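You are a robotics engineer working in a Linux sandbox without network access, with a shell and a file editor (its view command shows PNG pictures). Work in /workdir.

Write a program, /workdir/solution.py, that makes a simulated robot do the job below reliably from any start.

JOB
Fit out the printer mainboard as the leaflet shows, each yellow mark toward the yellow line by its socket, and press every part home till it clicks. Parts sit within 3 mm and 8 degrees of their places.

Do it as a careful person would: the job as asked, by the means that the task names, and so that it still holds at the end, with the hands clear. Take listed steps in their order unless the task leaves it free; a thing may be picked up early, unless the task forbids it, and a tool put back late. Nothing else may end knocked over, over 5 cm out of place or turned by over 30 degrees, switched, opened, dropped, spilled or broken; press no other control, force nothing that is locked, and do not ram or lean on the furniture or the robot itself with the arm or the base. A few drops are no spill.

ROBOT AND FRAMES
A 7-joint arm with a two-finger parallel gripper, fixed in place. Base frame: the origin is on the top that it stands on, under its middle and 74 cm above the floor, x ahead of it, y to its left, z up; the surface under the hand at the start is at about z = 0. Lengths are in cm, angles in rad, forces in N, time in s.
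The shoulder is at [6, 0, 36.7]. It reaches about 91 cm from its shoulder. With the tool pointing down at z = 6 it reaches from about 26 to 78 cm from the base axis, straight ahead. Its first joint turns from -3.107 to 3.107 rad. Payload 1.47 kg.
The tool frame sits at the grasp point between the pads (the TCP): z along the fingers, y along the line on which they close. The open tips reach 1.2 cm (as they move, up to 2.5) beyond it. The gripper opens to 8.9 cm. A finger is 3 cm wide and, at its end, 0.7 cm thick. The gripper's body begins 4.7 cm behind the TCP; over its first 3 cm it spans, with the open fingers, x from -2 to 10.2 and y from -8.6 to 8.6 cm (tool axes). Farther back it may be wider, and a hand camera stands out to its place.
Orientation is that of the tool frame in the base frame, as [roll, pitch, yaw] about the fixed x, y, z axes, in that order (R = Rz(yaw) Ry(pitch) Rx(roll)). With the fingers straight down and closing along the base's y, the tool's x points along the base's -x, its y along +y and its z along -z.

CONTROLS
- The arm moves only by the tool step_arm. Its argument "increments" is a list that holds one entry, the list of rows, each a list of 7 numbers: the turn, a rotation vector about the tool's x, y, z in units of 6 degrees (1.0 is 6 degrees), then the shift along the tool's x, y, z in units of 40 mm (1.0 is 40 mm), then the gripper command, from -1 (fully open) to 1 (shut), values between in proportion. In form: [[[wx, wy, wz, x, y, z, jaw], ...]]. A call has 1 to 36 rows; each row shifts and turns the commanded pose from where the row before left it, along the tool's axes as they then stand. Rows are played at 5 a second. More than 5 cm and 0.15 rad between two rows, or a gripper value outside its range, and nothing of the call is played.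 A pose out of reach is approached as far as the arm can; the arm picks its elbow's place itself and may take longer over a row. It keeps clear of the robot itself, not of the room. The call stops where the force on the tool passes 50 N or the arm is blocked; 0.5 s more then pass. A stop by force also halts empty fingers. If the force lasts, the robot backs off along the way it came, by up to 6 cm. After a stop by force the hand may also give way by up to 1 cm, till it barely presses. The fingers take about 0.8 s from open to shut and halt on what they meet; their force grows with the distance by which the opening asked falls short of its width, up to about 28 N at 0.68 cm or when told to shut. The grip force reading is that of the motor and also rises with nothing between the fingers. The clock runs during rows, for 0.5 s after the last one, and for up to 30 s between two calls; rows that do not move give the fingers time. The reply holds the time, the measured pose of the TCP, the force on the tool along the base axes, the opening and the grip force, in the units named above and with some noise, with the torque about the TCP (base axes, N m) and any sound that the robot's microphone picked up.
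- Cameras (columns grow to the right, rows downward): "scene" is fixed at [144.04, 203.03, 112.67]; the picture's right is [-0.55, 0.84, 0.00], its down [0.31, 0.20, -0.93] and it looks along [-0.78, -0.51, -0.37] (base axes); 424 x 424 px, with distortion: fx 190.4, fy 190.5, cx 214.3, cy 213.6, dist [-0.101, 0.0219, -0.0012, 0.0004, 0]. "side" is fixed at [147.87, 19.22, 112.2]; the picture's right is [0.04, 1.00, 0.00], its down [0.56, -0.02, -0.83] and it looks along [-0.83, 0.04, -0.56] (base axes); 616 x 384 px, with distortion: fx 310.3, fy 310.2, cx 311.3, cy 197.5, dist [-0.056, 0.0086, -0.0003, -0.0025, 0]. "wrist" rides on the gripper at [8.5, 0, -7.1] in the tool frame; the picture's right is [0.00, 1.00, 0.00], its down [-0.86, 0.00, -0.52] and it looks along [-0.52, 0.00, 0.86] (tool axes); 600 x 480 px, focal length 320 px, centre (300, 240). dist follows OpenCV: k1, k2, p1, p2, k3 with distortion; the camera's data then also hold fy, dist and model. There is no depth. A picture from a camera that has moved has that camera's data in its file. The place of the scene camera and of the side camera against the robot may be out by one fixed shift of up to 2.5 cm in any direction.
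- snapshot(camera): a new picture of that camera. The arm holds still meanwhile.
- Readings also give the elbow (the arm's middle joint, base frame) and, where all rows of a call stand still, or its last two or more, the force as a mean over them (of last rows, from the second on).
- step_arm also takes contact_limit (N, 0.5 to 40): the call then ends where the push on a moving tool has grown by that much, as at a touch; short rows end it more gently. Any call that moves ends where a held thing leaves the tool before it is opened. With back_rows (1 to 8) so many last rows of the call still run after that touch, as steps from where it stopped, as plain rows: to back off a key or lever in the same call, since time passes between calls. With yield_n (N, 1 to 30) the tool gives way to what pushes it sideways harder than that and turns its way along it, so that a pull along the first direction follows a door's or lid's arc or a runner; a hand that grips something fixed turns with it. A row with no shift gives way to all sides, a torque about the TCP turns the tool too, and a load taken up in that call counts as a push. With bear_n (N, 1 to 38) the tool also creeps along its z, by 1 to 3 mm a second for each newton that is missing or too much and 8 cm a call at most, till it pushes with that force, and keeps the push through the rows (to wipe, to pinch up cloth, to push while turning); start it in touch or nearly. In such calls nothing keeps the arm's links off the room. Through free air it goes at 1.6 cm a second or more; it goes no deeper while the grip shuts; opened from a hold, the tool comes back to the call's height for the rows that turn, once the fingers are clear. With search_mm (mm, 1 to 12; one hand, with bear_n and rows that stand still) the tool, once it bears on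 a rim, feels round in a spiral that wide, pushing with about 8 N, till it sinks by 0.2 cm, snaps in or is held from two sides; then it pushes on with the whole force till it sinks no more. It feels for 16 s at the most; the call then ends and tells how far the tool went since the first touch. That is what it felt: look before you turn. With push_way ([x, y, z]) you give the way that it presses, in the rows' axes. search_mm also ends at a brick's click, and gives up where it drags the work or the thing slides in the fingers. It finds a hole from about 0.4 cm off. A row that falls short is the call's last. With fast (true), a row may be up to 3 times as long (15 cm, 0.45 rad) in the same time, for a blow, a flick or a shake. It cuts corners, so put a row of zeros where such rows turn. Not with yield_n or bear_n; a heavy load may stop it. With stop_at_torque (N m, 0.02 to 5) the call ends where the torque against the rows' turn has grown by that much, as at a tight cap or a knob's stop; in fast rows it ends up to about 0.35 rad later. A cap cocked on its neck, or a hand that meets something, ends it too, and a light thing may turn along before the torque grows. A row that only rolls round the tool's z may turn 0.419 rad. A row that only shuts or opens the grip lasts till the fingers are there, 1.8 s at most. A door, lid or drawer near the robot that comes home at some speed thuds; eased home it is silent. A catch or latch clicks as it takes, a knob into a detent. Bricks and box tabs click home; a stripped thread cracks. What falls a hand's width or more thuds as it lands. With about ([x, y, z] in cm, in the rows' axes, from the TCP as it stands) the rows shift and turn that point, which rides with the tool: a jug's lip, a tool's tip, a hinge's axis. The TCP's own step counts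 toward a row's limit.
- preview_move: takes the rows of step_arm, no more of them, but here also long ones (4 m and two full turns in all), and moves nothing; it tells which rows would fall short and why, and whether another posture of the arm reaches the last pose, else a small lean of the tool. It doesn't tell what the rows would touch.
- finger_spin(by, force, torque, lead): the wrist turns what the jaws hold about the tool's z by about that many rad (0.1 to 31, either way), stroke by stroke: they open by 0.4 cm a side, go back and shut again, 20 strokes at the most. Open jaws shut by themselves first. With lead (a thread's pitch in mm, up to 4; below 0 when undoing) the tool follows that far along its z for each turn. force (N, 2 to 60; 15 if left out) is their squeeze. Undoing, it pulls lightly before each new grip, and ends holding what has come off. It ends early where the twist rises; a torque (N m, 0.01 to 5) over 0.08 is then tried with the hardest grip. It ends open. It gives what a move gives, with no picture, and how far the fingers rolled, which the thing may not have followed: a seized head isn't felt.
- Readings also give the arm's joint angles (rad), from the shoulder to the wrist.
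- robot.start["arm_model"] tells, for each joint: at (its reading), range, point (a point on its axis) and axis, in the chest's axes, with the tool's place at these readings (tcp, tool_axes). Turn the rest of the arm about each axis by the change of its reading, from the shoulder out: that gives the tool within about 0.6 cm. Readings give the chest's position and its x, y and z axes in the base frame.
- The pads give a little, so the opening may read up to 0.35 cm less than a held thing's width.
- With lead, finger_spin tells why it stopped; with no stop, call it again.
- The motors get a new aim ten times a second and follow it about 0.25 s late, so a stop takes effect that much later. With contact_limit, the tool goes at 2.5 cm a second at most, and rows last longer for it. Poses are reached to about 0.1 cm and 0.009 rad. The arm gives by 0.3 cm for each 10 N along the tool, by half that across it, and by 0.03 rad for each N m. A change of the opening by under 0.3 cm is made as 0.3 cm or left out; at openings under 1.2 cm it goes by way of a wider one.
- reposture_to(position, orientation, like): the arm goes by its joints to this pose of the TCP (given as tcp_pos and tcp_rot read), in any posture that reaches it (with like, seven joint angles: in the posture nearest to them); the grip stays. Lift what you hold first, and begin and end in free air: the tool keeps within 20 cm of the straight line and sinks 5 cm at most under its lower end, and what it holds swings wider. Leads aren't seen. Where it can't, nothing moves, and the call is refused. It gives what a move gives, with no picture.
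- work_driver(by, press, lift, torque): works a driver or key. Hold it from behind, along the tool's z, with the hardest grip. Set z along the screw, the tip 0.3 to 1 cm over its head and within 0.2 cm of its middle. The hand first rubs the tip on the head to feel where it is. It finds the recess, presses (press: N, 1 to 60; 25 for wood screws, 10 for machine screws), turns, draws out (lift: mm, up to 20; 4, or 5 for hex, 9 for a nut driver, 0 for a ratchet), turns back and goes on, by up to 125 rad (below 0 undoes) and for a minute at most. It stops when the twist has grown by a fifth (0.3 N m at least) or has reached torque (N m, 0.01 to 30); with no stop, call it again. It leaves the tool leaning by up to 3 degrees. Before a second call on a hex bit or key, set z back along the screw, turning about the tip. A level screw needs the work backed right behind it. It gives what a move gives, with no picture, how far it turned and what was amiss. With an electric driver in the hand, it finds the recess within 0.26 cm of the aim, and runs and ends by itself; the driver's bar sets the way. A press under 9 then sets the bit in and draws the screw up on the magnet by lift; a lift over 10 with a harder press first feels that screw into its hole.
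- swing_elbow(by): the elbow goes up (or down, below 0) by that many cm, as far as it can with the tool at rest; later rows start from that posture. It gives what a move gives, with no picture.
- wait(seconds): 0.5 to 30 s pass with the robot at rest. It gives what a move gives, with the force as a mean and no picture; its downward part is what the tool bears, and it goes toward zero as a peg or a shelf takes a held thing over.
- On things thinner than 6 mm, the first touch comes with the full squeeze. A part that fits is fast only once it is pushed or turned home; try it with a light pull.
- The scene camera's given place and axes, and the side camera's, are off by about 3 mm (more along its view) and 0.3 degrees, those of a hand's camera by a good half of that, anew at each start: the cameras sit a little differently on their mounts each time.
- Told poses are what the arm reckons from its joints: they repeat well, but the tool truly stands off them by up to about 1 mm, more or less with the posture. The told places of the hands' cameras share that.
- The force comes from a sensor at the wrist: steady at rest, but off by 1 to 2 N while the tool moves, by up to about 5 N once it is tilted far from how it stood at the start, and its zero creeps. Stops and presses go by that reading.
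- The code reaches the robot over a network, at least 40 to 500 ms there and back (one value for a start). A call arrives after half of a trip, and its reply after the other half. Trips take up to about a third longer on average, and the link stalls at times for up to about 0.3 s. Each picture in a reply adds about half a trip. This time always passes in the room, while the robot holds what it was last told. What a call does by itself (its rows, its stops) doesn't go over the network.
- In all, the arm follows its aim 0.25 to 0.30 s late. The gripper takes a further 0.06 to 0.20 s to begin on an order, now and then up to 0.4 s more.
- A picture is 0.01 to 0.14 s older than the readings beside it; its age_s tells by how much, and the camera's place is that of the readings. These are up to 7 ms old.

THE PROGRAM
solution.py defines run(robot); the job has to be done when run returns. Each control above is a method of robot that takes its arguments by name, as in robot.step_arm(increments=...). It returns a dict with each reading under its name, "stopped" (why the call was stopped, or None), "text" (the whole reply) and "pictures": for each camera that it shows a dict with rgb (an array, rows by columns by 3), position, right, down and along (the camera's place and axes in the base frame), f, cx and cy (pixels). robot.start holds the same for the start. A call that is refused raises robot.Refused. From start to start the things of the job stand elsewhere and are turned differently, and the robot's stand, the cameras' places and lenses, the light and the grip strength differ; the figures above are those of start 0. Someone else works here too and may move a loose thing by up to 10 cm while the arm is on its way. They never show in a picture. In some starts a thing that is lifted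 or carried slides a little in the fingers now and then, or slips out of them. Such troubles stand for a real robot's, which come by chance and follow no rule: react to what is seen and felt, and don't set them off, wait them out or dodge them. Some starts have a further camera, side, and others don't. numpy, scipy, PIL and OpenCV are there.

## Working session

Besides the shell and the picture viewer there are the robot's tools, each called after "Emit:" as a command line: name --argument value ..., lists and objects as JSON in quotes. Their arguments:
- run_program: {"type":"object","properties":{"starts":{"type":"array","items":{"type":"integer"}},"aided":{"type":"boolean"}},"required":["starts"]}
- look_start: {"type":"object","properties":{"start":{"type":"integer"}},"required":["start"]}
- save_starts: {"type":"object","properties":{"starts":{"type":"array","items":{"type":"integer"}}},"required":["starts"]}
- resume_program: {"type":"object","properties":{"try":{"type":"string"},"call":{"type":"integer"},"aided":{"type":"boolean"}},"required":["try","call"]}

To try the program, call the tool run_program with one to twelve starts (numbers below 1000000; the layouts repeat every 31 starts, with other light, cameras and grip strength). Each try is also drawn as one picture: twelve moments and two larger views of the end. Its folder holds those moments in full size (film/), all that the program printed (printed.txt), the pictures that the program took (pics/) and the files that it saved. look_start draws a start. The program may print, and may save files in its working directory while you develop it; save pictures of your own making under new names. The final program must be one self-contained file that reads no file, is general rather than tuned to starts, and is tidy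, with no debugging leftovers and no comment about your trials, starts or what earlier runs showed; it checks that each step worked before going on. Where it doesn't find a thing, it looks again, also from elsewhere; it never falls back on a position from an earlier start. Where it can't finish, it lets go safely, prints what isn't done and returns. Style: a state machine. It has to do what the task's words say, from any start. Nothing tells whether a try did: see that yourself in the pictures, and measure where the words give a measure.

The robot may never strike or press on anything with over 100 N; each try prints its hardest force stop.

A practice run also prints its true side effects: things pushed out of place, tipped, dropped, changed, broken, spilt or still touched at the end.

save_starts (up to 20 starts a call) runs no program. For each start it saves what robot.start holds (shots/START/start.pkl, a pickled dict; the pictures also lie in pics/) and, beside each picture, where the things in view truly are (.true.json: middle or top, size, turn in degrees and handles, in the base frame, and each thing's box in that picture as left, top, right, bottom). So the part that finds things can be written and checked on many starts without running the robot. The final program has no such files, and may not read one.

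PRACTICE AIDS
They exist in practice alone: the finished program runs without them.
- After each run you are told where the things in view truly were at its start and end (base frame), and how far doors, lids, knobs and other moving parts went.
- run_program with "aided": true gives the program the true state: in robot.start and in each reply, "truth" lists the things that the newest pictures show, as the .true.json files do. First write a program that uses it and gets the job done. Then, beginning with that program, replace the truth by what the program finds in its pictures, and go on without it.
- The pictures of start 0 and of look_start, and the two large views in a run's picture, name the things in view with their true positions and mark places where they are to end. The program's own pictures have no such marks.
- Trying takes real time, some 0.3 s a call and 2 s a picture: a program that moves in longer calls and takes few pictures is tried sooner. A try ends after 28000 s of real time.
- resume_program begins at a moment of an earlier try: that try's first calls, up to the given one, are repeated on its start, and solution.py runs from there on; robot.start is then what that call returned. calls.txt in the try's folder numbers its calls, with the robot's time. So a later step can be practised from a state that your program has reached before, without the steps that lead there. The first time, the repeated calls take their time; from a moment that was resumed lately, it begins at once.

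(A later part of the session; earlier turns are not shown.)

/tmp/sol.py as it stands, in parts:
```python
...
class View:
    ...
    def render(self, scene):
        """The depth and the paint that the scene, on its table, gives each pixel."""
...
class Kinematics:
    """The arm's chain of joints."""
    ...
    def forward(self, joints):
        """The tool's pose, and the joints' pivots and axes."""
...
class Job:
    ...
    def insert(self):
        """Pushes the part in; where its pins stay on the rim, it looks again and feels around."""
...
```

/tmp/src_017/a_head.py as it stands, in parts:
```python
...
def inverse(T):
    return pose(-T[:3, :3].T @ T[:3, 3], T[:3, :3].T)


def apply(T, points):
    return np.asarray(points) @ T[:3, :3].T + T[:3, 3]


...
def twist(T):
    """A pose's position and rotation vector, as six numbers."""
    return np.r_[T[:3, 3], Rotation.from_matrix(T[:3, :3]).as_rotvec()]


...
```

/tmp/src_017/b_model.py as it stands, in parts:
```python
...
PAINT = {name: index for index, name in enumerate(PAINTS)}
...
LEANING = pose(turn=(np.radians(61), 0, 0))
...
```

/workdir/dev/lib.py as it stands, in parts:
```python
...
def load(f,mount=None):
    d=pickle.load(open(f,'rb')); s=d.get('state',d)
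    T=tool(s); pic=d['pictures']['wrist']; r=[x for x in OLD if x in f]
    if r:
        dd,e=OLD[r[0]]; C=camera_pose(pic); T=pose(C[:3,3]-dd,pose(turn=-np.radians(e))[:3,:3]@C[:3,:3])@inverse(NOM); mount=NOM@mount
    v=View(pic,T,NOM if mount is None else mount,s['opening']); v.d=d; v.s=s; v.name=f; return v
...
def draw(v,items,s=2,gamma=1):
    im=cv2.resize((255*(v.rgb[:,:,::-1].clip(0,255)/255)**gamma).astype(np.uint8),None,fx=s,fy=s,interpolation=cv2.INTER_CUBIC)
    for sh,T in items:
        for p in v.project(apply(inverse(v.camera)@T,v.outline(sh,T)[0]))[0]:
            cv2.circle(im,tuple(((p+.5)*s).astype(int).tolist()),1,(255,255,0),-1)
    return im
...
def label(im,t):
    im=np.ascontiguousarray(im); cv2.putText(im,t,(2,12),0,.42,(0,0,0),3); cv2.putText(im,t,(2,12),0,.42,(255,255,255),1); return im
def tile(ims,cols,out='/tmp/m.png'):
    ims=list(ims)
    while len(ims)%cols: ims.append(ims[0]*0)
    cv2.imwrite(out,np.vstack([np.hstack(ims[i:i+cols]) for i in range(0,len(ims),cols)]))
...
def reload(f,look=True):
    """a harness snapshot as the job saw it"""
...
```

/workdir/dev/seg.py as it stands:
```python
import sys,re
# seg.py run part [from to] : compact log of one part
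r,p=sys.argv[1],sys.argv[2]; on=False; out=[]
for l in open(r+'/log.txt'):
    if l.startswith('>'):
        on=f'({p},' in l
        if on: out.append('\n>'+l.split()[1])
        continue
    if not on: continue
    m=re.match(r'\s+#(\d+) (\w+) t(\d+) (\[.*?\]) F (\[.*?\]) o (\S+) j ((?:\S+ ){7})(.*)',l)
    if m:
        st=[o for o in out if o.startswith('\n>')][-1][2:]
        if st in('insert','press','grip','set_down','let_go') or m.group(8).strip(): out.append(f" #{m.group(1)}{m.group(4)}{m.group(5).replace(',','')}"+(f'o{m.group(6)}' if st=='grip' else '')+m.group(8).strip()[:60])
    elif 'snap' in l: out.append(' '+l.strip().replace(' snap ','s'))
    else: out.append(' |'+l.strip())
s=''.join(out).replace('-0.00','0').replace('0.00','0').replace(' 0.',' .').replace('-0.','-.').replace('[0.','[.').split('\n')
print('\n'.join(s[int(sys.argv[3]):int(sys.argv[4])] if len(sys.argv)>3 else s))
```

```bash
cd /workdir; python3 dev/sum.py runs/018_* 2>&1 | cut -c1-1300
```

```text
13 t2870 F26 All parts are pressed  0: Slipped L90 -.51 press * |1: Slipped L94>flatROUGH L102>flat L0 * |3: Slipped L180>flat L100>flat L0 * |6: Slipped L118>flatROUGH L116>flat L180>flatx3 Blocked('a move fell s after_block L180>flat L0 L0 * |7: Slipped L113>flat L180>flat L0 * |8: Slipped L97>flat L90>flat L90>flat L90>foam L90>foam h0.15 .28 L0 * |9: Slipped L97>flat L90 * |10: L0 Slipped L0 * |11: Slipped L6 * |12: Slipped L95>flat L90>foam h0.22 .13 L0 * |13: Slipped L90>foam .30 L0 * |14: Slipped L90>foam -.01 L0 *
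2 t2436 F26 All parts are pressed  0: Slipped L94>flat L90>flat L0 * |1: Slipped L101>flat L2 * |3: Slipped L180>flat L94>flat L0 * |4: h-.12 * |5: Slipped L103>flat L0 h-.13 * |6: Slipped L114>flatROUGH Slipped L154>flatROUGH L116>flat Blocked('no clear way' after_block Blocked('no clear way' after_block L116>flat L0 * |7: Slipped L113>flat L0 * |8: Slipped L90>flatROUGH Slipped L90 * |9: Slipped L90>flat L90>flat L90>foam .02 L0 * |10: L0 Slipped L90 * |11: Slipped L0 * |12: Slipped L97>foam Blocked('a move fell s after_block T[0.19 -.15 .15]6 h-.17 .05 L0 * |13: Slipped L90>flatx3 L90(WRONG 90 .7)>flat L90 * |14: Slipped L90>flat Slipped L90>foam -.03 L0 *
25 t3285 F39 All parts are pressed  0: Slipped L90>flat L90>flat L90 -.40 L140>flat L90>flat L0 * |1: Slipped L104>flatROUGH L100>flat L0 * |3: Slipped L121>flatx3 L0 * |5: Slipped L94>flat L0 * |6: Slipped L0 * |7: Slipped L112>flat L180>flat L0 * |8: Slipped L90>flat L90 -.27 L25 * |9: Slipped L145>flat L90>foam .29 L0 * |10: L0 Slipped L180>flat L90 T[0.15 .09 .09]178 h-.18 -.30 L180>flat L90>flat L180>flat L90>flat L0 * |11: Slipped L26 * |12: Slipped L90>flat L96>flat L90>foam RIM0.63 RIM0.61 RIM0.61 .06 L0 * |13: Slipped L90>foam .28 L0 * |14: Slipped L90>flat L90>foam T[0.22 .10 .01]1 .13 L0 *
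27 t3383 F28 All parts are pressed  0: Slipped L43>flat L0 * |1: Slipped L106>flatROUGH L102>flat L0 * |3: Slipped L120>flat L121>flatx6 L0 * |5: Slipped L101>flatROUGH L102>flat L0 * |6: Slipped L0 * |7: Slipped L172>flat L180>flat L0 * |8: Slipped L90>flatx3 L90>foam .20 L0 * |9: Slipped L90>flat L90>foam .12 L0 * |10: L0 Slipped L180>flat L90>flat Blocked('a move fell s after_block Blocked('a move fell s after_block L90>flat L0 * |11: Slipped L180>flat L0 * |12: Slipped L93>flat L90>foam RIM0.61 RIM0.53 RIM0.54 .02 L0 * |13: Slipped L90>foam .07 L0 * |14: Slipped L90>foam .05 L0 *
29 t2215 F26 All parts are pressed  0: Slipped L180>flat L90>flat L0 FORCE50 * |1: Slipped L94>flat L0 * |3: Slipped L102>flatROUGH L103>flat L0 * |5: Slipped L101>flat L0 * |6: Slipped L0 * |7: Slipped L113>flat L180>flat L0 * |8: Slipped L90>flatROUGH L90>flat L90>foam .25 L0 * |9: Slipped L90>foam L96>flat L90 * |10: L0 Slipped L0 * |11: Slipped L17 * |12: Slipped L94>flat L92>flat L90>foam RIM0.64 RIM0.65 RIM0.66 .11 L0 * |13: Slipped L90>flat L90>foam .03 L0 * |14: Slipped L90>flat L90>foam h-.12 .05 L0 *
3 t1017 F25 Not done: radio module 0: Slipped L90>flat L0 Slipped L90 * |1: Slipped L120>flat L0 h-.21 * |2: h-.35 * |3: Slipped L102>flat L103>flat L0 * |4: T[-.08 -.09 .22]0 * |6: Slipped L117>flat Slipped L180>flat L KitMoved seek_kit
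30 t1389 F27 Not done: blue fuse, r pre:  missing ['menu wheel'] |0: Slipped L90>flat L90>flat L0 * |1: Slipped L180>flat L103>flat L0 * |3: Slipped L100>flat L0 h-.16 * |5: Slipped L95>flat L0 * |6: Slipped L166>flat L180>flat L180>flat L0 * |7: Slipped L113>flat L0 Slipped L0 * |8: Slipped L90>flatROUGH Blocked('a move fell s after_block Slipped L KitMoved seek_kit
5 t2621 F27 All parts are pressed  0: Slipped L180>flat L90>flat L0 * |1: Slipped L GIVEUP |3: Slipped L103>flatROUGH L103>flat L0 * |5: Slipped L121>flatx4 L0 * |6: Slipped L10 * |7: Slipped L178>flat L0 * |8: Slipped L90>flat L90 * |9: Slipped L90>foam .24 L0 * |10: L180>flat L90>flat L0 Slipped L0 -.54 press * |11: Slipped L0 * |12: Slipped L180>flatROUGH L180>flat L90>foam .08 L0 * |13: Slipped L90>flat L90 * |14: Slipped L90>flat L90>foam .24 L0 *
```

```bash
cd /workdir && python3 dev/seg.py runs/018_start3 6 2>&1 | cut -c1-700 | tail -22; echo; python3 dev/seg.py runs/018_start30 8 2>&1 | cut -c1-700 | tail -14
```

```text
>approach |plan socket [7.42 .07 3.37] close [0 1 0] tip [-.10 0 .51] lean 0 0 w 1.01 [1.00 1.00] fall 0 cost .91 #491s69 |kit d [-.01 -.01 .05] b [-.01 .02 .02 -.03] |sight e0.95 c0.71 g2.9 d [.06 .08 0 0 0 0] at [16.04 1.51 2.45 0 0 0]
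>grip #492[15.96 1.53 8.02][-.2 .8 .6]o1.97 #493[15.95 1.50 5.91][-.3 .6 .4]o1.97 #494[15.96 1.49 5.46][-.1 .7 .4]o1.97 #495[15.96 1.49 5.48][-.2 .7 .8]o1.07
>carry |!! Slipped()
>after_slip
>locate #503s70 |kit d [-.04 .04 -.24] b [.02 -.05 -.01 .07] |loose n1 e0.82 c0.76 g1.0 [13.32 1.56 1.14] z [-.98 -.18 -.11] x [.07 .22 -.97] #507s71 |kit d [.14 -.02 .02] b [-.09 0 .02 -.10] #512s72 |kit d [-.12 0 -.02] b [.08 .03 -.03 -.03] #517s73 |kit d [-.05 .04 .22] b [-.04 .01 .02 .18] |loose n3 e0.84 c0.73 g4.9 [13.25 1.26 2.22] z [-.87 -.22 -.45] x [.25 -.97 -.02] |found tilt 117 true 117 err .1 teal radio module
>judge
>approach |plan flat [26.14 -5.08 2.63] close [ 0  0 -1] tip [.62 1.06 .30] lean 46 -35 w .18 [.60 1.00] fall 0 cost 7.40
>grip #521[11.56 -1.85 6.57][-.1 .6 .6]o0.75 #522[12.51 -1.59 4.75][.0 .6 .7]o0.75 #523[12.74 -1.62 4.37][-.1 .4 .6]o0.75 #524[12.70 -1.63 4.36][.0 .5 .5]o0.17
>carry #526[12.71 -1.66 12.97][.1 .8 .6]stopped in row 2: the held thing left the tool; the commande |!! Slipped()
>after_slip
>locate #530s74 |kit d [.04 0 -.26] b [.05 -.04 0 -.14] |loose n1 e1.00 c0.75 g2.8 [12.35 -1.05 1.58] z [0 0 -1.00] x [-.60 .80 0] #534s75 |kit d [.12 -.02 .03] b [-.10 .01 .01 .02] #539s76 |kit d [-.20 .05 .05] b [.04 0 -.02 .06] #544s77 |kit d [-.03 -.04 0] b [0 -.01 .02 .04] |loose n3 e0.93 c0.84 g9.3 [12.30 -.93 2.22] z [0 0 -1.00] x [-.58 .81 0] |found tilt 180 true 180 err .1 teal radio module
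>judge
>approach |plan flat [26.00 -5.00 2.35] close [0 1 0] tip [-2.10 0 .50] lean 0 -0 w 1.64 [.60 1.00] fall 0 cost 8.62
>grip #548[13.51 -2.69 6.93][-.1 1.0 -.1]o2.29 #549[13.47 -2.61 4.84][-.5 .9 .8]o2.29 #550[13.51 -2.71 4.50][-.3 .9 .5]o2.29 #551[13.50 -2.70 4.51][-.4 .9 .8]o1.65
>carry
>align
>set_down #554[27.03 -6.52 6.11][-2.5 .4 6.4] #555[26.96 -6.36 6.49][.4 1.1 4.6]stopped in row 2: the force on the tool changed by as much a
>let_go #556[26.95 -6.38 6.54][-1.7 -.4 5.5] #557[26.95 -6.40 6.68][-1.5 1.6 1.0] #558[27.00 -6.54 12.70][-.4 .7 .6]
>locate #561s78 |!! KitMoved()
>seek_kit #565s79 #568s80 #571s81 #574s82 #577s83 #580s84 #583s85
>finish

>grip #800[-21.75 1.46 7.68][.4 .1 .2]o1.6 #801[-21.80 1.46 5.58][.5 -.2 .3]o1.6 #802[-21.80 1.47 5.29][.3 .2 .2]o1.6 #803[-21.80 1.47 5.29][.6 .1 .3]o0.57
>carry |!! Slipped()
>after_slip
>locate #811s114 |kit d [.08 .03 -.10] b [.02 .03 0 -.13] |loose n1 e0.98 c0.96 g2.8 [-5.80 -2.33 2.53] z [.99 -.15 0] x [0 0 -1.00] #815s115 |kit d [0 0 0] b [-.08 -.03 -.02 -.01] #819s116 |kit d [.06 0 -.03] b [.01 .01 .04 .04] #823s117 |kit d [-.08 .02 .26] b [0 0 -.02 -.03] |loose n3 e0.91 c0.93 g8.0 [-5.92 -2.34 2.76] z [.99 -.15 0] x [0 0 -1.00] |found tilt 90 true 88 err .1 blue fuse
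>judge
>approach |plan flatROUGH [-16.25 -3.38 1.68] close [0 0 1] tip [.04 -.07 .45] lean 0 0 w 2.30 [1.00 1.00] fall 0 cost .89
>grip #826[-5.88 -2.40 7.77][.4 .1 .1]o3.27 #827[-5.85 -2.42 5.69][.6 -.2 .3]o3.27 #828[-5.86 -2.41 5.24][.3 -.3 .2]o3.27 #829[-5.88 -2.45 5.28][1.7 1.8 1.2]o1.48
>carry |!! Blocked('a move fell short')
>after_block
>carry #832[-8.41 -2.53 9.28][.6 .0 .0]stopped in row 3: the held thing left the tool; the commande |!! Slipped()
>after_slip
>locate #837s118 |!! KitMoved()
>seek_kit #841s119 #844s120 #847s121 #850s122 #853s123 #856s124 #859s125
>finish
```

```bash
cd /workdir && grep -n "#55[2-4] " runs/018_start3/log.txt | cut -c1-200; grep -n "#83[0-2] " runs/018_start30/log.txt | cut -c1-300; grep -n -B6 -A6 "force on the tool passed\|50 N" runs/018_start29/log.txt | cut -c1-260 | head -30
cat > /tmp/a.py <<'E'
import sys; sys.path.insert(0,'/workdir/dev')
from lib import *
ims=[]
for f in ['runs/018_start3/s076_locate.pkl','runs/018_start3/s078_locate.pkl','runs/018_start30/s116_locate.pkl','runs/018_start30/s118_locate.pkl']:
    v=reload(f,False); ims.append(label(draw(v,[],1),f))
tile(ims,2)
E
OMP_NUM_THREADS=1 python3 /tmp/a.py
```

```text
852:   #552 step t966 [13.58 -2.67 9.10] F [-1.0, 1.3, -3.7] o 1.65 j -0.9 0.2 -0.0 2.7 0.0 0.3 0.0  
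853:   #553 step t969 [27.04 -6.80 9.08] F [-1.2, 1.3, -3.8] o 1.65 j -1.1 -0.1 -0.2 3.1 -0.1 0.2 -0.1  
856:   #554 step t970 [27.03 -6.52 6.11] F [-2.5, 0.4, 6.4] o 1.65 j -1.2 0.1 0.1 3.0 0.4 -0.0 -0.4  
1293:   #830 step t1352 [-5.55 -2.80 8.33] F [-0.6, 4.1, -6.7] o 1.33 j -0.6 0.5 0.0 2.2 0.0 0.5 0.7  
1297:   #831 step t1353 [-5.62 -2.81 8.85] F [0.2, 4.6, -6.1] o 1.29 j -0.6 0.5 0.0 2.2 0.0 0.5 0.7  
1298:   #832 step t1354 [-8.41 -2.53 9.28] F [0.6, 0.0, 0.0] o 0.0 j -0.6 0.5 0.1 2.1 -0.1 0.5 0.5 stopped in row 3: the held thing left the tool; the commanded pose is now the measured one {'stopped in row 3': 'the held thing left the tool; the commanded pose is now the measured one'}
231-   #150 step t271 [-5.88 4.36 6.50] F [-1.2, -2.3, 8.5] o 1.57 j 0.2 0.4 0.0 2.5 -0.0 0.3 1.0  
232-   #151 step t273 [-5.86 4.36 6.48] F [-1.4, -1.1, 12.1] o 1.57 j 0.2 0.4 0.0 2.5 -0.0 0.3 1.0  
233-   #152 step t275 [-5.88 4.40 6.34] F [-1.1, -1.5, 12.1] o 1.57 j 0.2 0.4 0.0 2.5 -0.0 0.3 1.0  
234-   #153 step t276 [-5.88 4.40 6.33] F [-3.0, -2.0, 17.1] o 1.57 j 0.2 0.4 0.0 2.5 -0.0 0.3 1.0  
235-   #154 step t277 [-5.89 4.41 6.30] F [-1.6, -1.3, 19.5] o 1.57 j 0.2 0.4 0.0 2.5 -0.0 0.3 1.0  
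236-   #155 step t278 [-5.91 4.41 6.23] F [-3.1, -1.7, 23.8] o 1.57 j 0.2 0.4 0.0 2.5 -0.0 0.3 1.0  
237:   #156 step t279 [-5.99 4.48 5.99] F [-1.8, -0.7, 1.6] o 1.57 j 0.2 0.4 0.0 2.5 -0.0 0.3 1.0 stopped in row 1: the force on the tool passed its limit at 50 N (the readings are from after the stop); the commanded pose is now the measured one {'heard': 'sna
238-  push -0.06 click True F [-1.80 -0.70 1.60] off [-0.08 0.10 0.06]
239-> let_go (0, 'relay') cpu72
240-   #157 step t280 [-5.99 4.48 5.99] F [-2.5, -0.5, 1.2] o 1.57 j 0.2 0.4 0.0 2.5 -0.0 0.2 1.0  
241-   #158 step t281 [-5.91 4.38 5.99] F [0.0, -0.9, -0.1] o 2.57 j 0.2 0.4 0.0 2.5 -0.0 0.3 1.0  
242-   #159 step t282 [-5.93 4.48 13.03] F [0.0, -0.6, 0.0] o 2.57 j 0.2 0.2 0.0 2.5 -0.0 0.4 1.0  
243-> check (0, 'relay') cpu72
```

View /tmp/m.png

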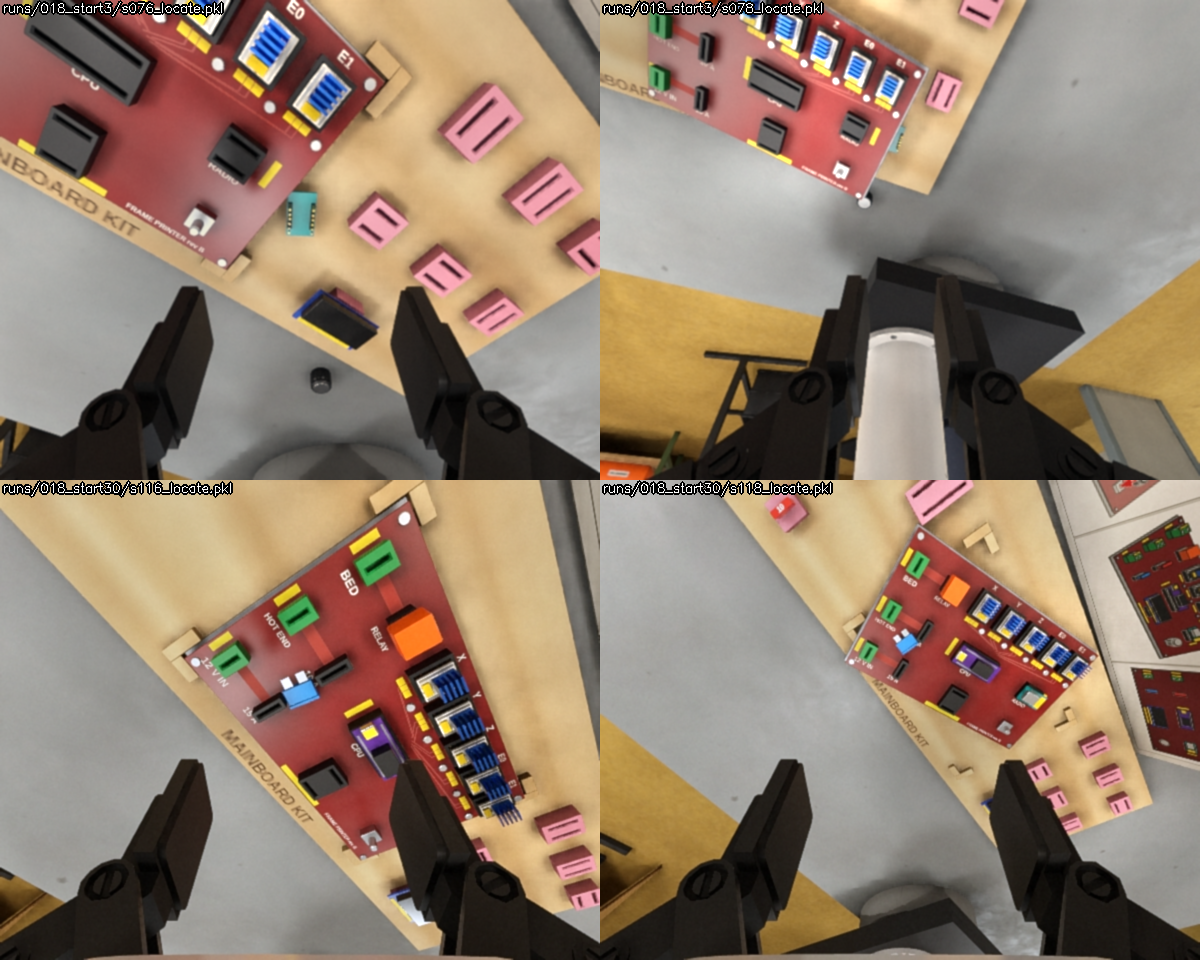

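```bash
cd /workdir && python3 dev/seg.py runs/018_start5 1 2>&1 | sed 's/|kit d \[[^]]*\] b \[[^]]*\]//g' | cut -c1-1500 | tail -3; cat dev/tr.py; grep -n "snap" runs/018_start5/log.txt | sed -n 26,30p | cut -c1-60; for r in 13 2 27; do echo == $r; grep -n -B3 "!! Blocked" runs/018_start$r/log.txt | cut -c1-250; done
```

```text
>after_slip
>locate #175s28  |loose n1 e0.85 c0.56 g0.4 [-3.62 12.74 .62] z [.27 .80 -.54] x [.15 -.59 -.79] #179s29  #184s30  #189s31  |loose n3 e0.25 c0.39 g0.0 [-3.61 12.69 -.11] z [.08 -.55 -.83] x [.75 .59 -.31] #193s32  #196s33  |loose n1 e0.90 c0.76 g0.8 [-3.49 13.18 -.48] z [.08 .76 .65] x [-.98 .17 -.07] #200s34  #205s35  |loose n3 e0.40 c0.57 g0.0 [-3.80 13.00 .16] z [-.10 .90 -.43] x [.28 .44 .85] #209s36  #212s37  |loose n1 e0.38 c0.58 g0.9 [-4.26 13.66 -.13] z [.95 .28 -.14] x [-.08 -.23 -.97] #215s38  #218s39  |loose n1 e0.37 c0.62 g0.8 [-2.35 13.48 .57] z [-.88 -.48 .06] x [-.25 .55 .80] #221s40  |loose n1 e0.56 c0.43 g0.4 [17.65 -7.00 3.82] z [-.03 .93 .37] x [.03 -.37 .93] #224s41  |loose n1 e0.80 c0.67 g1.0 [-2.79 13.91 .13] z [-.84 -.52 .13] x [-.15 .47 .87] |loose n1 e0.75 c0.87 g0.5 [27.39 9.45 1.91] z [-.20 -.63 .75] x [.58 -.69 -.42] #228s42  |loose n2 e0.38 c0.69 g1.0 [-2.63 14.12 -.07] z [-.94 -.08 -.32] x [-.32 -.03 .95] #233s43  #238s44  #243s45  |loose n3 e0 c0.82 g0.0 [27.71 8.60 1.62] z [-.78 .13 .61] x [.25 .96 .12] #247s46  #250s47  |loose n1 e0.60 c0.70 g1.0 [-4.41 14.16 -.12] z [1.00 .03 0] x [0 0 -1.00] #253s48  #256s49  #259s50  #262s51  |loose n1 e1.00 c0.57 g0.3 [20.99 -5.25 1.47] z [.25 .09 .97] x [.97 -.01 -.25] |loose n1 e0.71 c0.63 g0.2 [27.45 7.93 4.27] z [-.06 -.47 .88] x [.06 .88 .48] #266s52  #271s53  #276s54  |loose n3 e0.25 c0.46 g0.0 [20.81 -5.94 .87] z [-.21 .62 .75] x [.77 -.37 .52] #280s55  #283s56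  #286s57  |loose n3 e0.89 c0.79 g0.0 [
>next_part
import sys; sys.path.insert(0,'/workdir/dev')
from lib import *
# tr.py run name n0 n1: true places (kit frame) of a named thing in snapshots
last=None
for n in range(int(sys.argv[3]),int(sys.argv[4])+1):
    f=glob.glob(f'/workdir/runs/{sys.argv[1]}/s{n:03}*')
    if not f: break
    d=pickle.load(open(f[0],'rb')); o=[(apply(inverse(d['kit']),t['centre']).round(1).tolist(),t.get('tilt')) for t in d['truth'] if sys.argv[2] in t['name'] and (len(sys.argv)<6 or t.get('tilt',0)>3)]
    k=[(np.round(a).tolist(),b) for a,b in o]
    if o and k!=last: print(n,d['st'],o); last=k
223:   #145 snap 26
239:   #156 step t293 [-5.97 4.52 6.07] F [1.4, 1.7, 18.5] o
252:   #163 snap 27
271:   #175 snap 28
277:   #179 snap 29
== 13
933-   #603 step t1185 [-16.82 0.55 4.58] F [0.3, 0.1, 4.6] o 1.65 j -0.3 0.8 -0.0 1.7 -0.1 0.7 -0.3  
934-> carry (6, 'radio module') cpu233
935-   #604 step t1186 [-16.61 0.52 8.63] F [-0.1, -0.1, 0.3] o 1.65 j -0.3 0.7 -0.0 1.8 -0.1 0.8 -0.3  
936:!! Blocked('a move fell short')
== 2
957-   #620 step t1009 [-15.53 -2.28 9.09] F [0.0, 1.0, 0.3] o 2.79 j -0.4 0.7 -0.0 1.9 -0.4 0.3 -2.4  
958-   #621 step t1010 [-15.49 -2.28 13.01] F [0.1, 1.4, 0.3] o 2.79 j -0.4 0.6 -0.0 1.9 -0.4 0.3 -2.5  
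959-   #622 repo t1013 [0.07 -4.03 13.04] F [0.1, 0.9, 0.4] o 2.79 j -0.6 0.3 0.0 2.2 -0.0 0.6 -0.0  
960:!! Blocked('no clear way')
--
962-> carry (6, 'radio module') cpu271
963-   #623 step t1015 [0.03 -3.97 12.98] F [-0.2, 1.4, 0.5] o 2.79 j -0.6 0.3 0.0 2.2 -0.0 0.6 -0.0  
964-   #624 repo t1015 [0.05 -4.00 13.04] F [-0.2, 1.3, 0.5] o 2.79 j -0.6 0.3 0.0 2.2 -0.0 0.6 -0.0  
965:!! Blocked('no clear way')
--
1848-   #1189 step t1876 [-16.59 -2.61 4.52] F [1.2, 2.4, 13.9] o 1.52 j -0.6 0.9 -0.0 1.9 2.3 0.7 -2.8  
1849-> carry (12, 'terminal plug') cpu380
1850-   #1190 step t1877 [-16.00 -2.68 8.41] F [0.2, 1.5, 0.5] o 1.52 j -0.6 0.7 0.0 2.0 2.3 0.7 -2.7  
1851:!! Blocked('a move fell short')
== 27
1993-> align (10, 'menu wheel') cpu424
1994-> set_down (10, 'menu wheel') cpu424
1995-   #1287 step t2297 [26.02 -3.08 5.79] F [-2.3, 0.2, 0.3] o 1.78 j -0.2 1.3 -0.1 1.0 -1.3 1.1 2.3 stopped in row 2: the arm was blocked; the commanded pose is now the measured one {'the wrist leant on something, up to 18 N': '', 'stopped in row 
1996:!! Blocked('a move fell short')
--
2003-> align (10, 'menu wheel') cpu424
2004-> set_down (10, 'menu wheel') cpu424
2005-   #1292 step t2304 [25.98 -3.05 5.30] F [-2.3, 0.2, 0.5] o 1.78 j -0.2 1.4 -0.1 1.0 -1.3 1.1 2.3 stopped in row 2: the arm was blocked; the commanded pose is now the measured one {'the wrist leant on something, up to 12 N': '', 'stopped in row 
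2006:!! Blocked('a move fell short')
```

```bash
cd /workdir && python3 dev/tr.py 018_start5 driver 27 60 t | head; sed -n 945,957p runs/018_start2/log.txt | cut -c1-220; sed -n 966,972p runs/018_start2/log.txt | cut -c1-220; sed -n 924,933p runs/018_start13/log.txt | cut -c1-200;  sed -n 1978,1993p runs/018_start27/log.txt | cut -c1-200; sed -n 1841,1848p runs/018_start2/log.txt | cut -c1-200; grep leaflet runs/018_start27/log.txt runs/018_start5/log.txt
cat > /tmp/a.py <<'E'
import sys; sys.path.insert(0,'/workdir/dev')
from lib import *
ims=[]
for n in (28,29,30,33,34,41):
    f=glob.glob(f'runs/018_start5/s{n:03}*')[0]
    v=reload(f,False); ims.append(label(cv2.resize(draw(v,[],1),(450,360)),f))
tile(ims,3)
E
OMP_NUM_THREADS=1 python3 /tmp/a.py
```

```text
28 locate [([-3.4, 14.5, 1.1], 180)]
29 locate [([-3.5, 14.5, 1.1], 180)]
30 locate [([-3.5, 14.6, 1.1], 180)]
31 locate [([-3.4, 14.6, 1.1], 180)]
33 locate [([-3.5, 14.6, 1.1], 180)]
34 locate [([-3.4, 14.5, 1.1], 180)]
37 locate [([-3.5, 14.5, 1.1], 180)]
39 locate [([-3.6, 14.6, 1.1], 180)]
41 locate [([-3.5, 14.5, 1.1], 180)]
49 locate [([-3.6, 14.7, 1.1], 180)]
> judge (6, 'radio module') cpu269
> approach (6, 'radio module') cpu269
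  plan flat [26.00 -5.07 2.19] close [1 0 0] tip [0.00 -0.01 0.68] lean -19 76 w 2.79 [1.00 1.00] fall 0.09 cost 6.03
   #613 step t995 [-16.37 -1.47 13.02] F [0.1, 1.2, 0.7] o 6.97 j -0.5 0.8 0.0 1.5 -0.0 0.9 2.1  
   #614 repo t1001 [-15.48 -2.15 13.05] F [0.2, 1.3, 0.1] o 6.97 j -0.4 0.6 -0.0 1.9 -0.3 0.3 -2.5  
   #615 step t1002 [-15.50 -2.17 13.05] F [0.0, 1.0, 0.0] o 3.75 j -0.4 0.6 -0.0 1.9 -0.3 0.3 -2.5  
> grip (6, 'radio module') cpu271
   #616 step t1003 [-15.54 -2.22 6.96] F [-0.2, 1.2, 0.6] o 3.75 j -0.4 0.8 -0.1 1.9 -0.4 0.2 -2.4  
   #617 step t1005 [-15.49 -2.25 4.81] F [0.1, 1.2, 0.3] o 3.75 j -0.4 0.8 -0.1 1.9 -0.4 0.2 -2.4  
   #618 step t1006 [-15.50 -2.25 4.36] F [-0.2, 1.2, 0.5] o 3.75 j -0.4 0.8 -0.1 1.9 -0.4 0.2 -2.4  
   #619 step t1007 [-15.54 -2.25 4.40] F [0.3, 1.2, 1.2] o 2.79 j -0.4 0.8 -0.1 1.9 -0.4 0.2 -2.4  
> carry (6, 'radio module') cpu271
   #620 step t1009 [-15.53 -2.28 9.09] F [0.0, 1.0, 0.3] o 2.79 j -0.4 0.7 -0.0 1.9 -0.4 0.3 -2.4  
> after_block (6, 'radio module') cpu271
> carry (6, 'radio module') cpu271
   #625 step t1017 [-0.02 -3.97 13.00] F [-0.1, 1.0, 0.2] o 2.79 j -0.6 0.3 0.0 2.2 -0.0 0.6 -0.0  
   #626 step t1022 [-15.50 -2.24 9.08] F [-0.5, 1.4, 0.2] o 2.79 j -0.7 0.7 0.3 1.9 -0.9 0.4 -2.1  
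> align (6, 'radio module') cpu271
> set_down (6, 'radio module') cpu271
   #627 step t1023 [-15.54 -2.22 5.55] F [-0.1, 1.5, 0.2] o 2.79 j -0.7 0.8 0.2 1.8 -0.9 0.3 -2.1  
> approach (6, 'radio module') cpu211
  plan flat [-16.00 -2.00 2.35] close [0 1 0] tip [-0.11 -0.00 0.53] lean -7 -8 w 1.64 [1.00 1.00] fall 0.00 cost 7.19
   #597 step t1174 [-16.40 0.70 13.02] F [0.0, 0.0, 0.0] o 6.97 j -0.4 0.5 0.0 1.9 -0.0 0.7 -2.1  
   #598 repo t1177 [-16.68 0.53 12.97] F [0.1, 0.1, 0.1] o 6.97 j -0.3 0.6 -0.0 1.8 -0.1 0.9 -0.3  
   #599 step t1179 [-16.68 0.51 13.06] F [-0.1, 0.0, 0.0] o 2.69 j -0.3 0.6 -0.0 1.8 -0.1 0.9 -0.3  
> grip (6, 'radio module') cpu232
   #600 step t1180 [-16.74 0.50 6.87] F [-0.1, -0.2, 0.5] o 2.69 j -0.3 0.7 -0.0 1.7 -0.1 0.8 -0.3  
   #601 step t1182 [-16.75 0.49 4.96] F [-1.4, 1.1, 3.7] o 2.63 j -0.3 0.8 -0.0 1.7 -0.1 0.7 -0.3  
   #602 step t1183 [-16.86 0.48 4.86] F [-2.5, 2.6, 9.7] o 2.63 j -0.3 0.8 -0.0 1.7 -0.1 0.7 -0.3  
   #603 step t1185 [-16.82 0.55 4.58] F [0.3, 0.1, 4.6] o 1.65 j -0.3 0.8 -0.0 1.7 -0.1 0.7 -0.3  
> approach (10, 'menu wheel') cpu420
  plan flat [26.00 -4.71 1.73] close [ 0 -1  0] tip [0.14 0.00 1.36] lean -0 67 w 1.80 [1.00 1.00] fall 0.00 cost 4.19
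   #1276 step t2279 [24.43 -3.57 12.83] F [0.3, 0.5, -0.8] o 6.99 j -0.5 1.0 -0.1 1.2 0.1 0.8 2.1  
   #1277 repo t2282 [25.07 -5.10 12.94] F [0.8, 0.1, -0.8] o 6.99 j -0.6 1.0 0.0 1.2 0.2 0.8 0.9  
   #1278 step t2283 [25.08 -5.09 12.96] F [0.7, 0.1, -0.8] o 2.77 j -0.6 1.0 0.0 1.2 0.2 0.8 0.9  
> grip (10, 'menu wheel') cpu424
   #1279 step t2284 [24.42 -5.10 6.93] F [0.7, 0.2, -0.8] o 2.77 j -0.6 1.1 0.0 1.2 0.2 0.7 0.8  
   #1280 step t2286 [25.00 -5.11 4.91] F [0.6, 0.1, -0.6] o 2.77 j -0.6 1.1 0.0 1.1 0.2 0.6 0.8  
   #1281 step t2287 [25.13 -5.04 4.56] F [0.7, 0.2, -0.4] o 2.77 j -0.6 1.2 0.0 1.1 0.2 0.6 0.8  
   #1282 step t2289 [25.14 -5.04 4.58] F [0.9, 0.0, -0.3] o 1.78 j -0.6 1.2 0.0 1.1 0.2 0.6 0.8  
> carry (10, 'menu wheel') cpu424
   #1283 step t2290 [25.12 -5.00 9.47] F [0.9, 0.0, -0.5] o 1.78 j -0.5 1.1 -0.0 1.2 0.2 0.7 0.9  
   #1284 step t2292 [25.12 -5.04 13.04] F [0.6, 0.2, -1.2] o 1.78 j -0.5 1.0 -0.0 1.2 0.2 0.8 0.9  
   #1285 repo t2295 [26.03 -2.97 13.00] F [-2.3, 0.2, 0.4] o 1.78 j -0.2 1.1 -0.1 1.2 -1.3 1.1 2.2  
   #1286 step t2296 [26.00 -3.03 8.61] F [-2.1, 0.5, 0.7] o 1.78 j -0.2 1.3 -0.1 1.1 -1.3 1.1 2.3  
> align (10, 'menu wheel') cpu424
   #1183 step t1863 [-18.58 -3.03 13.04] F [-0.1, 1.1, 0.6] o 7.04 j -0.4 0.8 -0.0 1.4 0.0 0.9 2.1  
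   #1184 repo t1869 [-16.28 -2.68 12.95] F [0.3, 1.6, 0.7] o 7.04 j -0.6 0.6 0.0 2.0 2.2 0.6 -2.7  
   #1185 step t1871 [-16.29 -2.67 12.96] F [0.2, 1.6, 0.7] o 2.45 j -0.6 0.6 0.0 2.0 2.2 0.6 -2.7  
> grip (12, 'terminal plug') cpu380
   #1186 step t1872 [-16.32 -2.64 6.62] F [-0.1, 2.0, 0.7] o 2.45 j -0.6 0.8 0.0 1.9 2.3 0.7 -2.8  
   #1187 step t1874 [-16.50 -2.61 4.82] F [1.0, 1.3, 5.1] o 2.45 j -0.6 0.8 0.0 1.9 2.3 0.7 -2.8  
   #1188 step t1875 [-16.60 -2.61 4.55] F [0.8, 2.5, 14.4] o 2.45 j -0.6 0.9 -0.0 1.9 2.3 0.7 -2.8  
   #1189 step t1876 [-16.59 -2.61 4.52] F [1.2, 2.4, 13.9] o 1.52 j -0.6 0.9 -0.0 1.9 2.3 0.7 -2.8  
runs/018_start27/log.txt:  leaflet [3.86 15.50 0.08]
runs/018_start5/log.txt:  leaflet [11.26 15.66 0.08]
```

View /tmp/m.png

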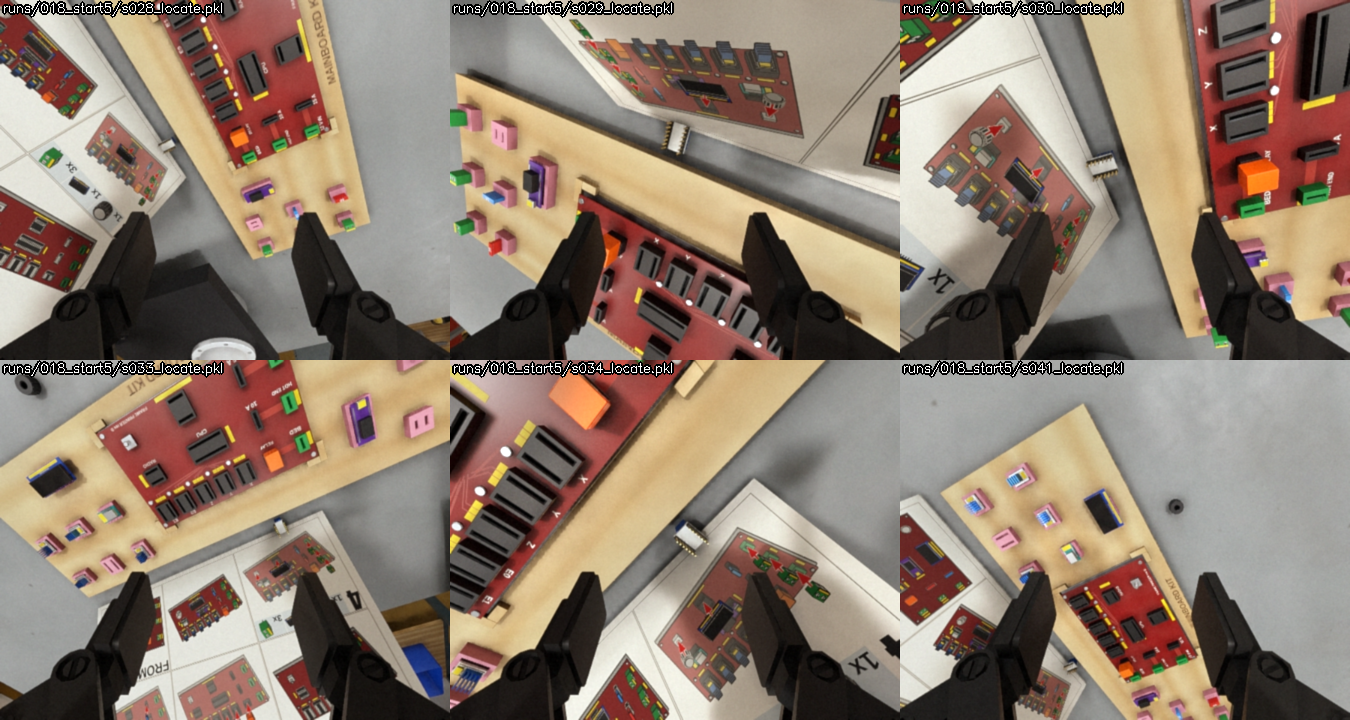

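```bash
cd /workdir && cat src/a_head.py | sed -n 1,84p; sed -n '/^MAINBOARD/,$p' src/b_model.py; sed -n 1,32p src/b_model.py; cat > /tmp/a.py <<'E'
import sys; sys.path.insert(0,'/workdir/dev')
from lib import *
ims=[]
for n in (29,30,34):
    f=glob.glob(f'runs/018_start5/s{n:03}*')[0]
    v=reload(f); p=v.render(v.scene)[1]; im=draw(v,[],1); e=cv2.Canny((p==PAINT['mixed']).astype(np.uint8)*255,10,20); im[e>0]=(0,255,0)
    ims.append(label(cv2.resize(im,(450,360)),f))
print(twist(inverse(v.kit)@v.d['leaflet']@inverse(LEANING)))
tile(ims,3)
K=Kinematics(pickle.load(open('shots/27/start.pkl','rb'))); d=pickle.load(open(sorted(glob.glob('runs/018_start27/s*.pkl'))[-20],'rb'))
T,p,a=K.forward(np.array([-0.2,1.35,-0.1,1.0,-1.3,1.1,2.3])); print(apply(inverse(d['kit']),np.vstack([p[3:],T[:3,3]])))
E
OMP_NUM_THREADS=1 python3 /tmp/a.py
```

```text
"""Fits out the printer mainboard: each part is found, gripped, set into its socket and pressed home.

Lengths are in cm, angles in rad, forces in N. A pose is a 4 x 4 matrix. The kit's frame lies on
the table under the middle of the mainboard's bay, x along the tray and y toward the driver sockets.
A part's frame lies in the face that rests on its socket, turned as the kit's once it is fitted.
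"""
from dataclasses import dataclass, field, replace
from functools import cached_property, lru_cache
from itertools import product

import cv2
import numpy as np
from scipy.spatial.transform import Rotation

UP = np.array([0.0, 0.0, 1.0])
SIDES = (1, -1)


# ---------------------------------------------------------------- geometry

def pose(position=(0, 0, 0), turn=(0, 0, 0)):
    """A pose from a position and a rotation vector or matrix."""
    T = np.eye(4)
    T[:3, :3] = turn if np.ndim(turn) == 2 else Rotation.from_rotvec(np.array(turn)).as_matrix()
    T[:3, 3] = position
    return T


def level(x, y, z, yaw=0.0):
    return pose((x, y, z), (0, 0, yaw))


def inverse(T):
    return pose(-T[:3, :3].T @ T[:3, 3], T[:3, :3].T)


def apply(T, points):
    return np.asarray(points) @ T[:3, :3].T + T[:3, 3]


def raised(T, height):
    return pose(T[:3, 3] + height * UP, T[:3, :3])


def twist(T):
    """A pose's position and rotation vector, as six numbers."""
    return np.r_[T[:3, 3], Rotation.from_matrix(T[:3, :3]).as_rotvec()]


def heading(T):
    return np.arctan2(T[1, 0], T[0, 0])


def tilt(T):
    """The angle between a frame's z axis and the upright."""
    return np.arccos(np.clip(T[2, 2], -1, 1))


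def distance(A, B):
    return np.linalg.norm(A[:3, 3] - B[:3, 3])


def unit(v):
    return v / np.maximum(np.linalg.norm(v, axis=-1, keepdims=True), 1e-9)


def wrap(angle):
    return (angle + np.pi) % (2 * np.pi) - np.pi


def circle(count):
    return np.arange(count) * 2 * np.pi / count


def grid(*ticks):
    return np.stack(np.meshgrid(*ticks, indexing="ij"), -1).reshape(-1, len(ticks))


def cells(count):
    """The middles of about that many equal cells between -1 and 1."""
    count = max(1, round(count))
    return (np.arange(count) + 0.5) / count * 2 - 1


MAINBOARD = mainboard_shape()
TRAY = Shape([box("wood", 0, 1.5, 62, 22, 0, WOOD_TOP)] + [
    box("wood", a * x, b * y, length, width, WOOD_TOP, BOARD_TOP) for a, b in product(SIDES, SIDES)
    for x, y, length, width in ((11.55, 6.65, 0.7, 2.5), (10.3, 7.55, 1.8, 0.7))], grain=0.4)
KIT = Shape(TRAY.blocks + MAINBOARD.blocks, grain=0.4)

# The leaflet leans back behind the tray; its frame lies in the middle of its foot. It is found by
# its lower row of pictures, and counts as a sheet on which anything may be printed.
LEANING = pose(turn=(np.radians(61), 0, 0))
LEAFLET = Shape([box("mixed", 0, 15, 42.6, 30.4, -0.1, 0)])
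PICTURES = Shape([box("steel", 0, 6, 42, 12, -0.1, 0), box("board", 13.5, 6.8, 12, 7.8, 0, 0.01)] + [
    box("board", x + 3.5 * k, y + 0.75 * k, 3.5, 5.6, 0, 0.01)
    for x, y in ((-13.4, 6.1), (0.1, 7.3)) for k in (-1, 0, 1)], grain=0.6)


@lru_cache(None)
def foam_shape(kind):
    return Shape([box("foam", 0, 0, *kind.foam, WOOD_TOP - FOAM_TOP, 0)])


def fingertip(opening):
    """How far the fingers reach beyond the TCP."""
    return np.sqrt(5.3 ** 2 - (opening / 2 - 1) ** 2) - 2.75


def hand_shape(opening):
    """The fingers and their knuckles in the tool frame, as far as they hide things."""
    tip, inner = fingertip(opening), opening / 2
    return Shape([block for side in SIDES for block in (
        box("black", 0, side * (inner + 0.55), 3, 1.2, tip - 5, tip),
        box("black", 0, side * (inner + 1.3), 3.4, 2.4, tip - 8, tip - 3.8),
        box("black", 0, side * (inner + 2.2), 3.4, 4.2, tip - 9, tip - 5.4))])


# ---------------------------------------------------------------- what the things look like

# Hue and its play in degrees, then the ranges of saturation and of brightness.
PAINTS = {
    "table": (0, 180, 0.00, 0.12, 0.36, 0.85),
    "wood": (42, 11, 0.22, 0.50, 0.40, 1.30),
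    "foam": (355, 13, 0.24, 0.52, 0.35, 1.00),
    "board": (3, 7, 0.18, 0.76, 0.25, 0.66),
    "black": (0, 180, 0.00, 0.25, 0.04, 0.36),
    "hole": (0, 180, 0.00, 1.00, 0.00, 0.09),
    "steel": (0, 180, 0.00, 0.16, 0.45, 1.30),
    "yellow": (53, 6, 0.50, 0.90, 0.50, 1.30),
    "green": (125, 25, 0.30, 0.90, 0.15, 0.90),
    "orange": (22, 7, 0.52, 0.95, 0.45, 1.30),
    "red": (4, 7, 0.55, 0.90, 0.74, 1.30),
    "blue": (208, 13, 0.22, 0.90, 0.36, 1.20),
    "fins": (216, 18, 0.22, 0.95, 0.10, 0.78),
    "navy": (227, 12, 0.22, 0.90, 0.20, 0.80),
    "purple": (274, 18, 0.22, 0.85, 0.15, 0.85),
    "teal": (172, 18, 0.20, 0.90, 0.20, 0.85),
    "mixed": (0, 180, 0.00, 1.00, 0.00, 1.30),      # fine pins and lettering, which tell nothing
}
PAINT = {name: index for index, name in enumerate(PAINTS)}
TABLE_RGB, WOOD_RED, BOARD_RED = np.array([160, 160, 157]), 207, 152


def box(paint, x, y, length, width, foot, top):
    return PAINT[paint], False, (x, y, (foot + top) / 2), (length / 2, width / 2, (top - foot) / 2)


def disc(paint, x, y, width, foot, top):
    return PAINT[paint], True, (x, y, (foot + top) / 2), (width / 2, width / 2, (top - foot) / 2)
[11.405 15.591  0.093  0.     0.003  0.003]
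[[-9.017 24.608 38.043]
 [19.7   16.322 19.611]
 [19.7   16.322 19.611]
 [25.234  9.092 11.305]
 [24.56  -4.607  5.28 ]]
```

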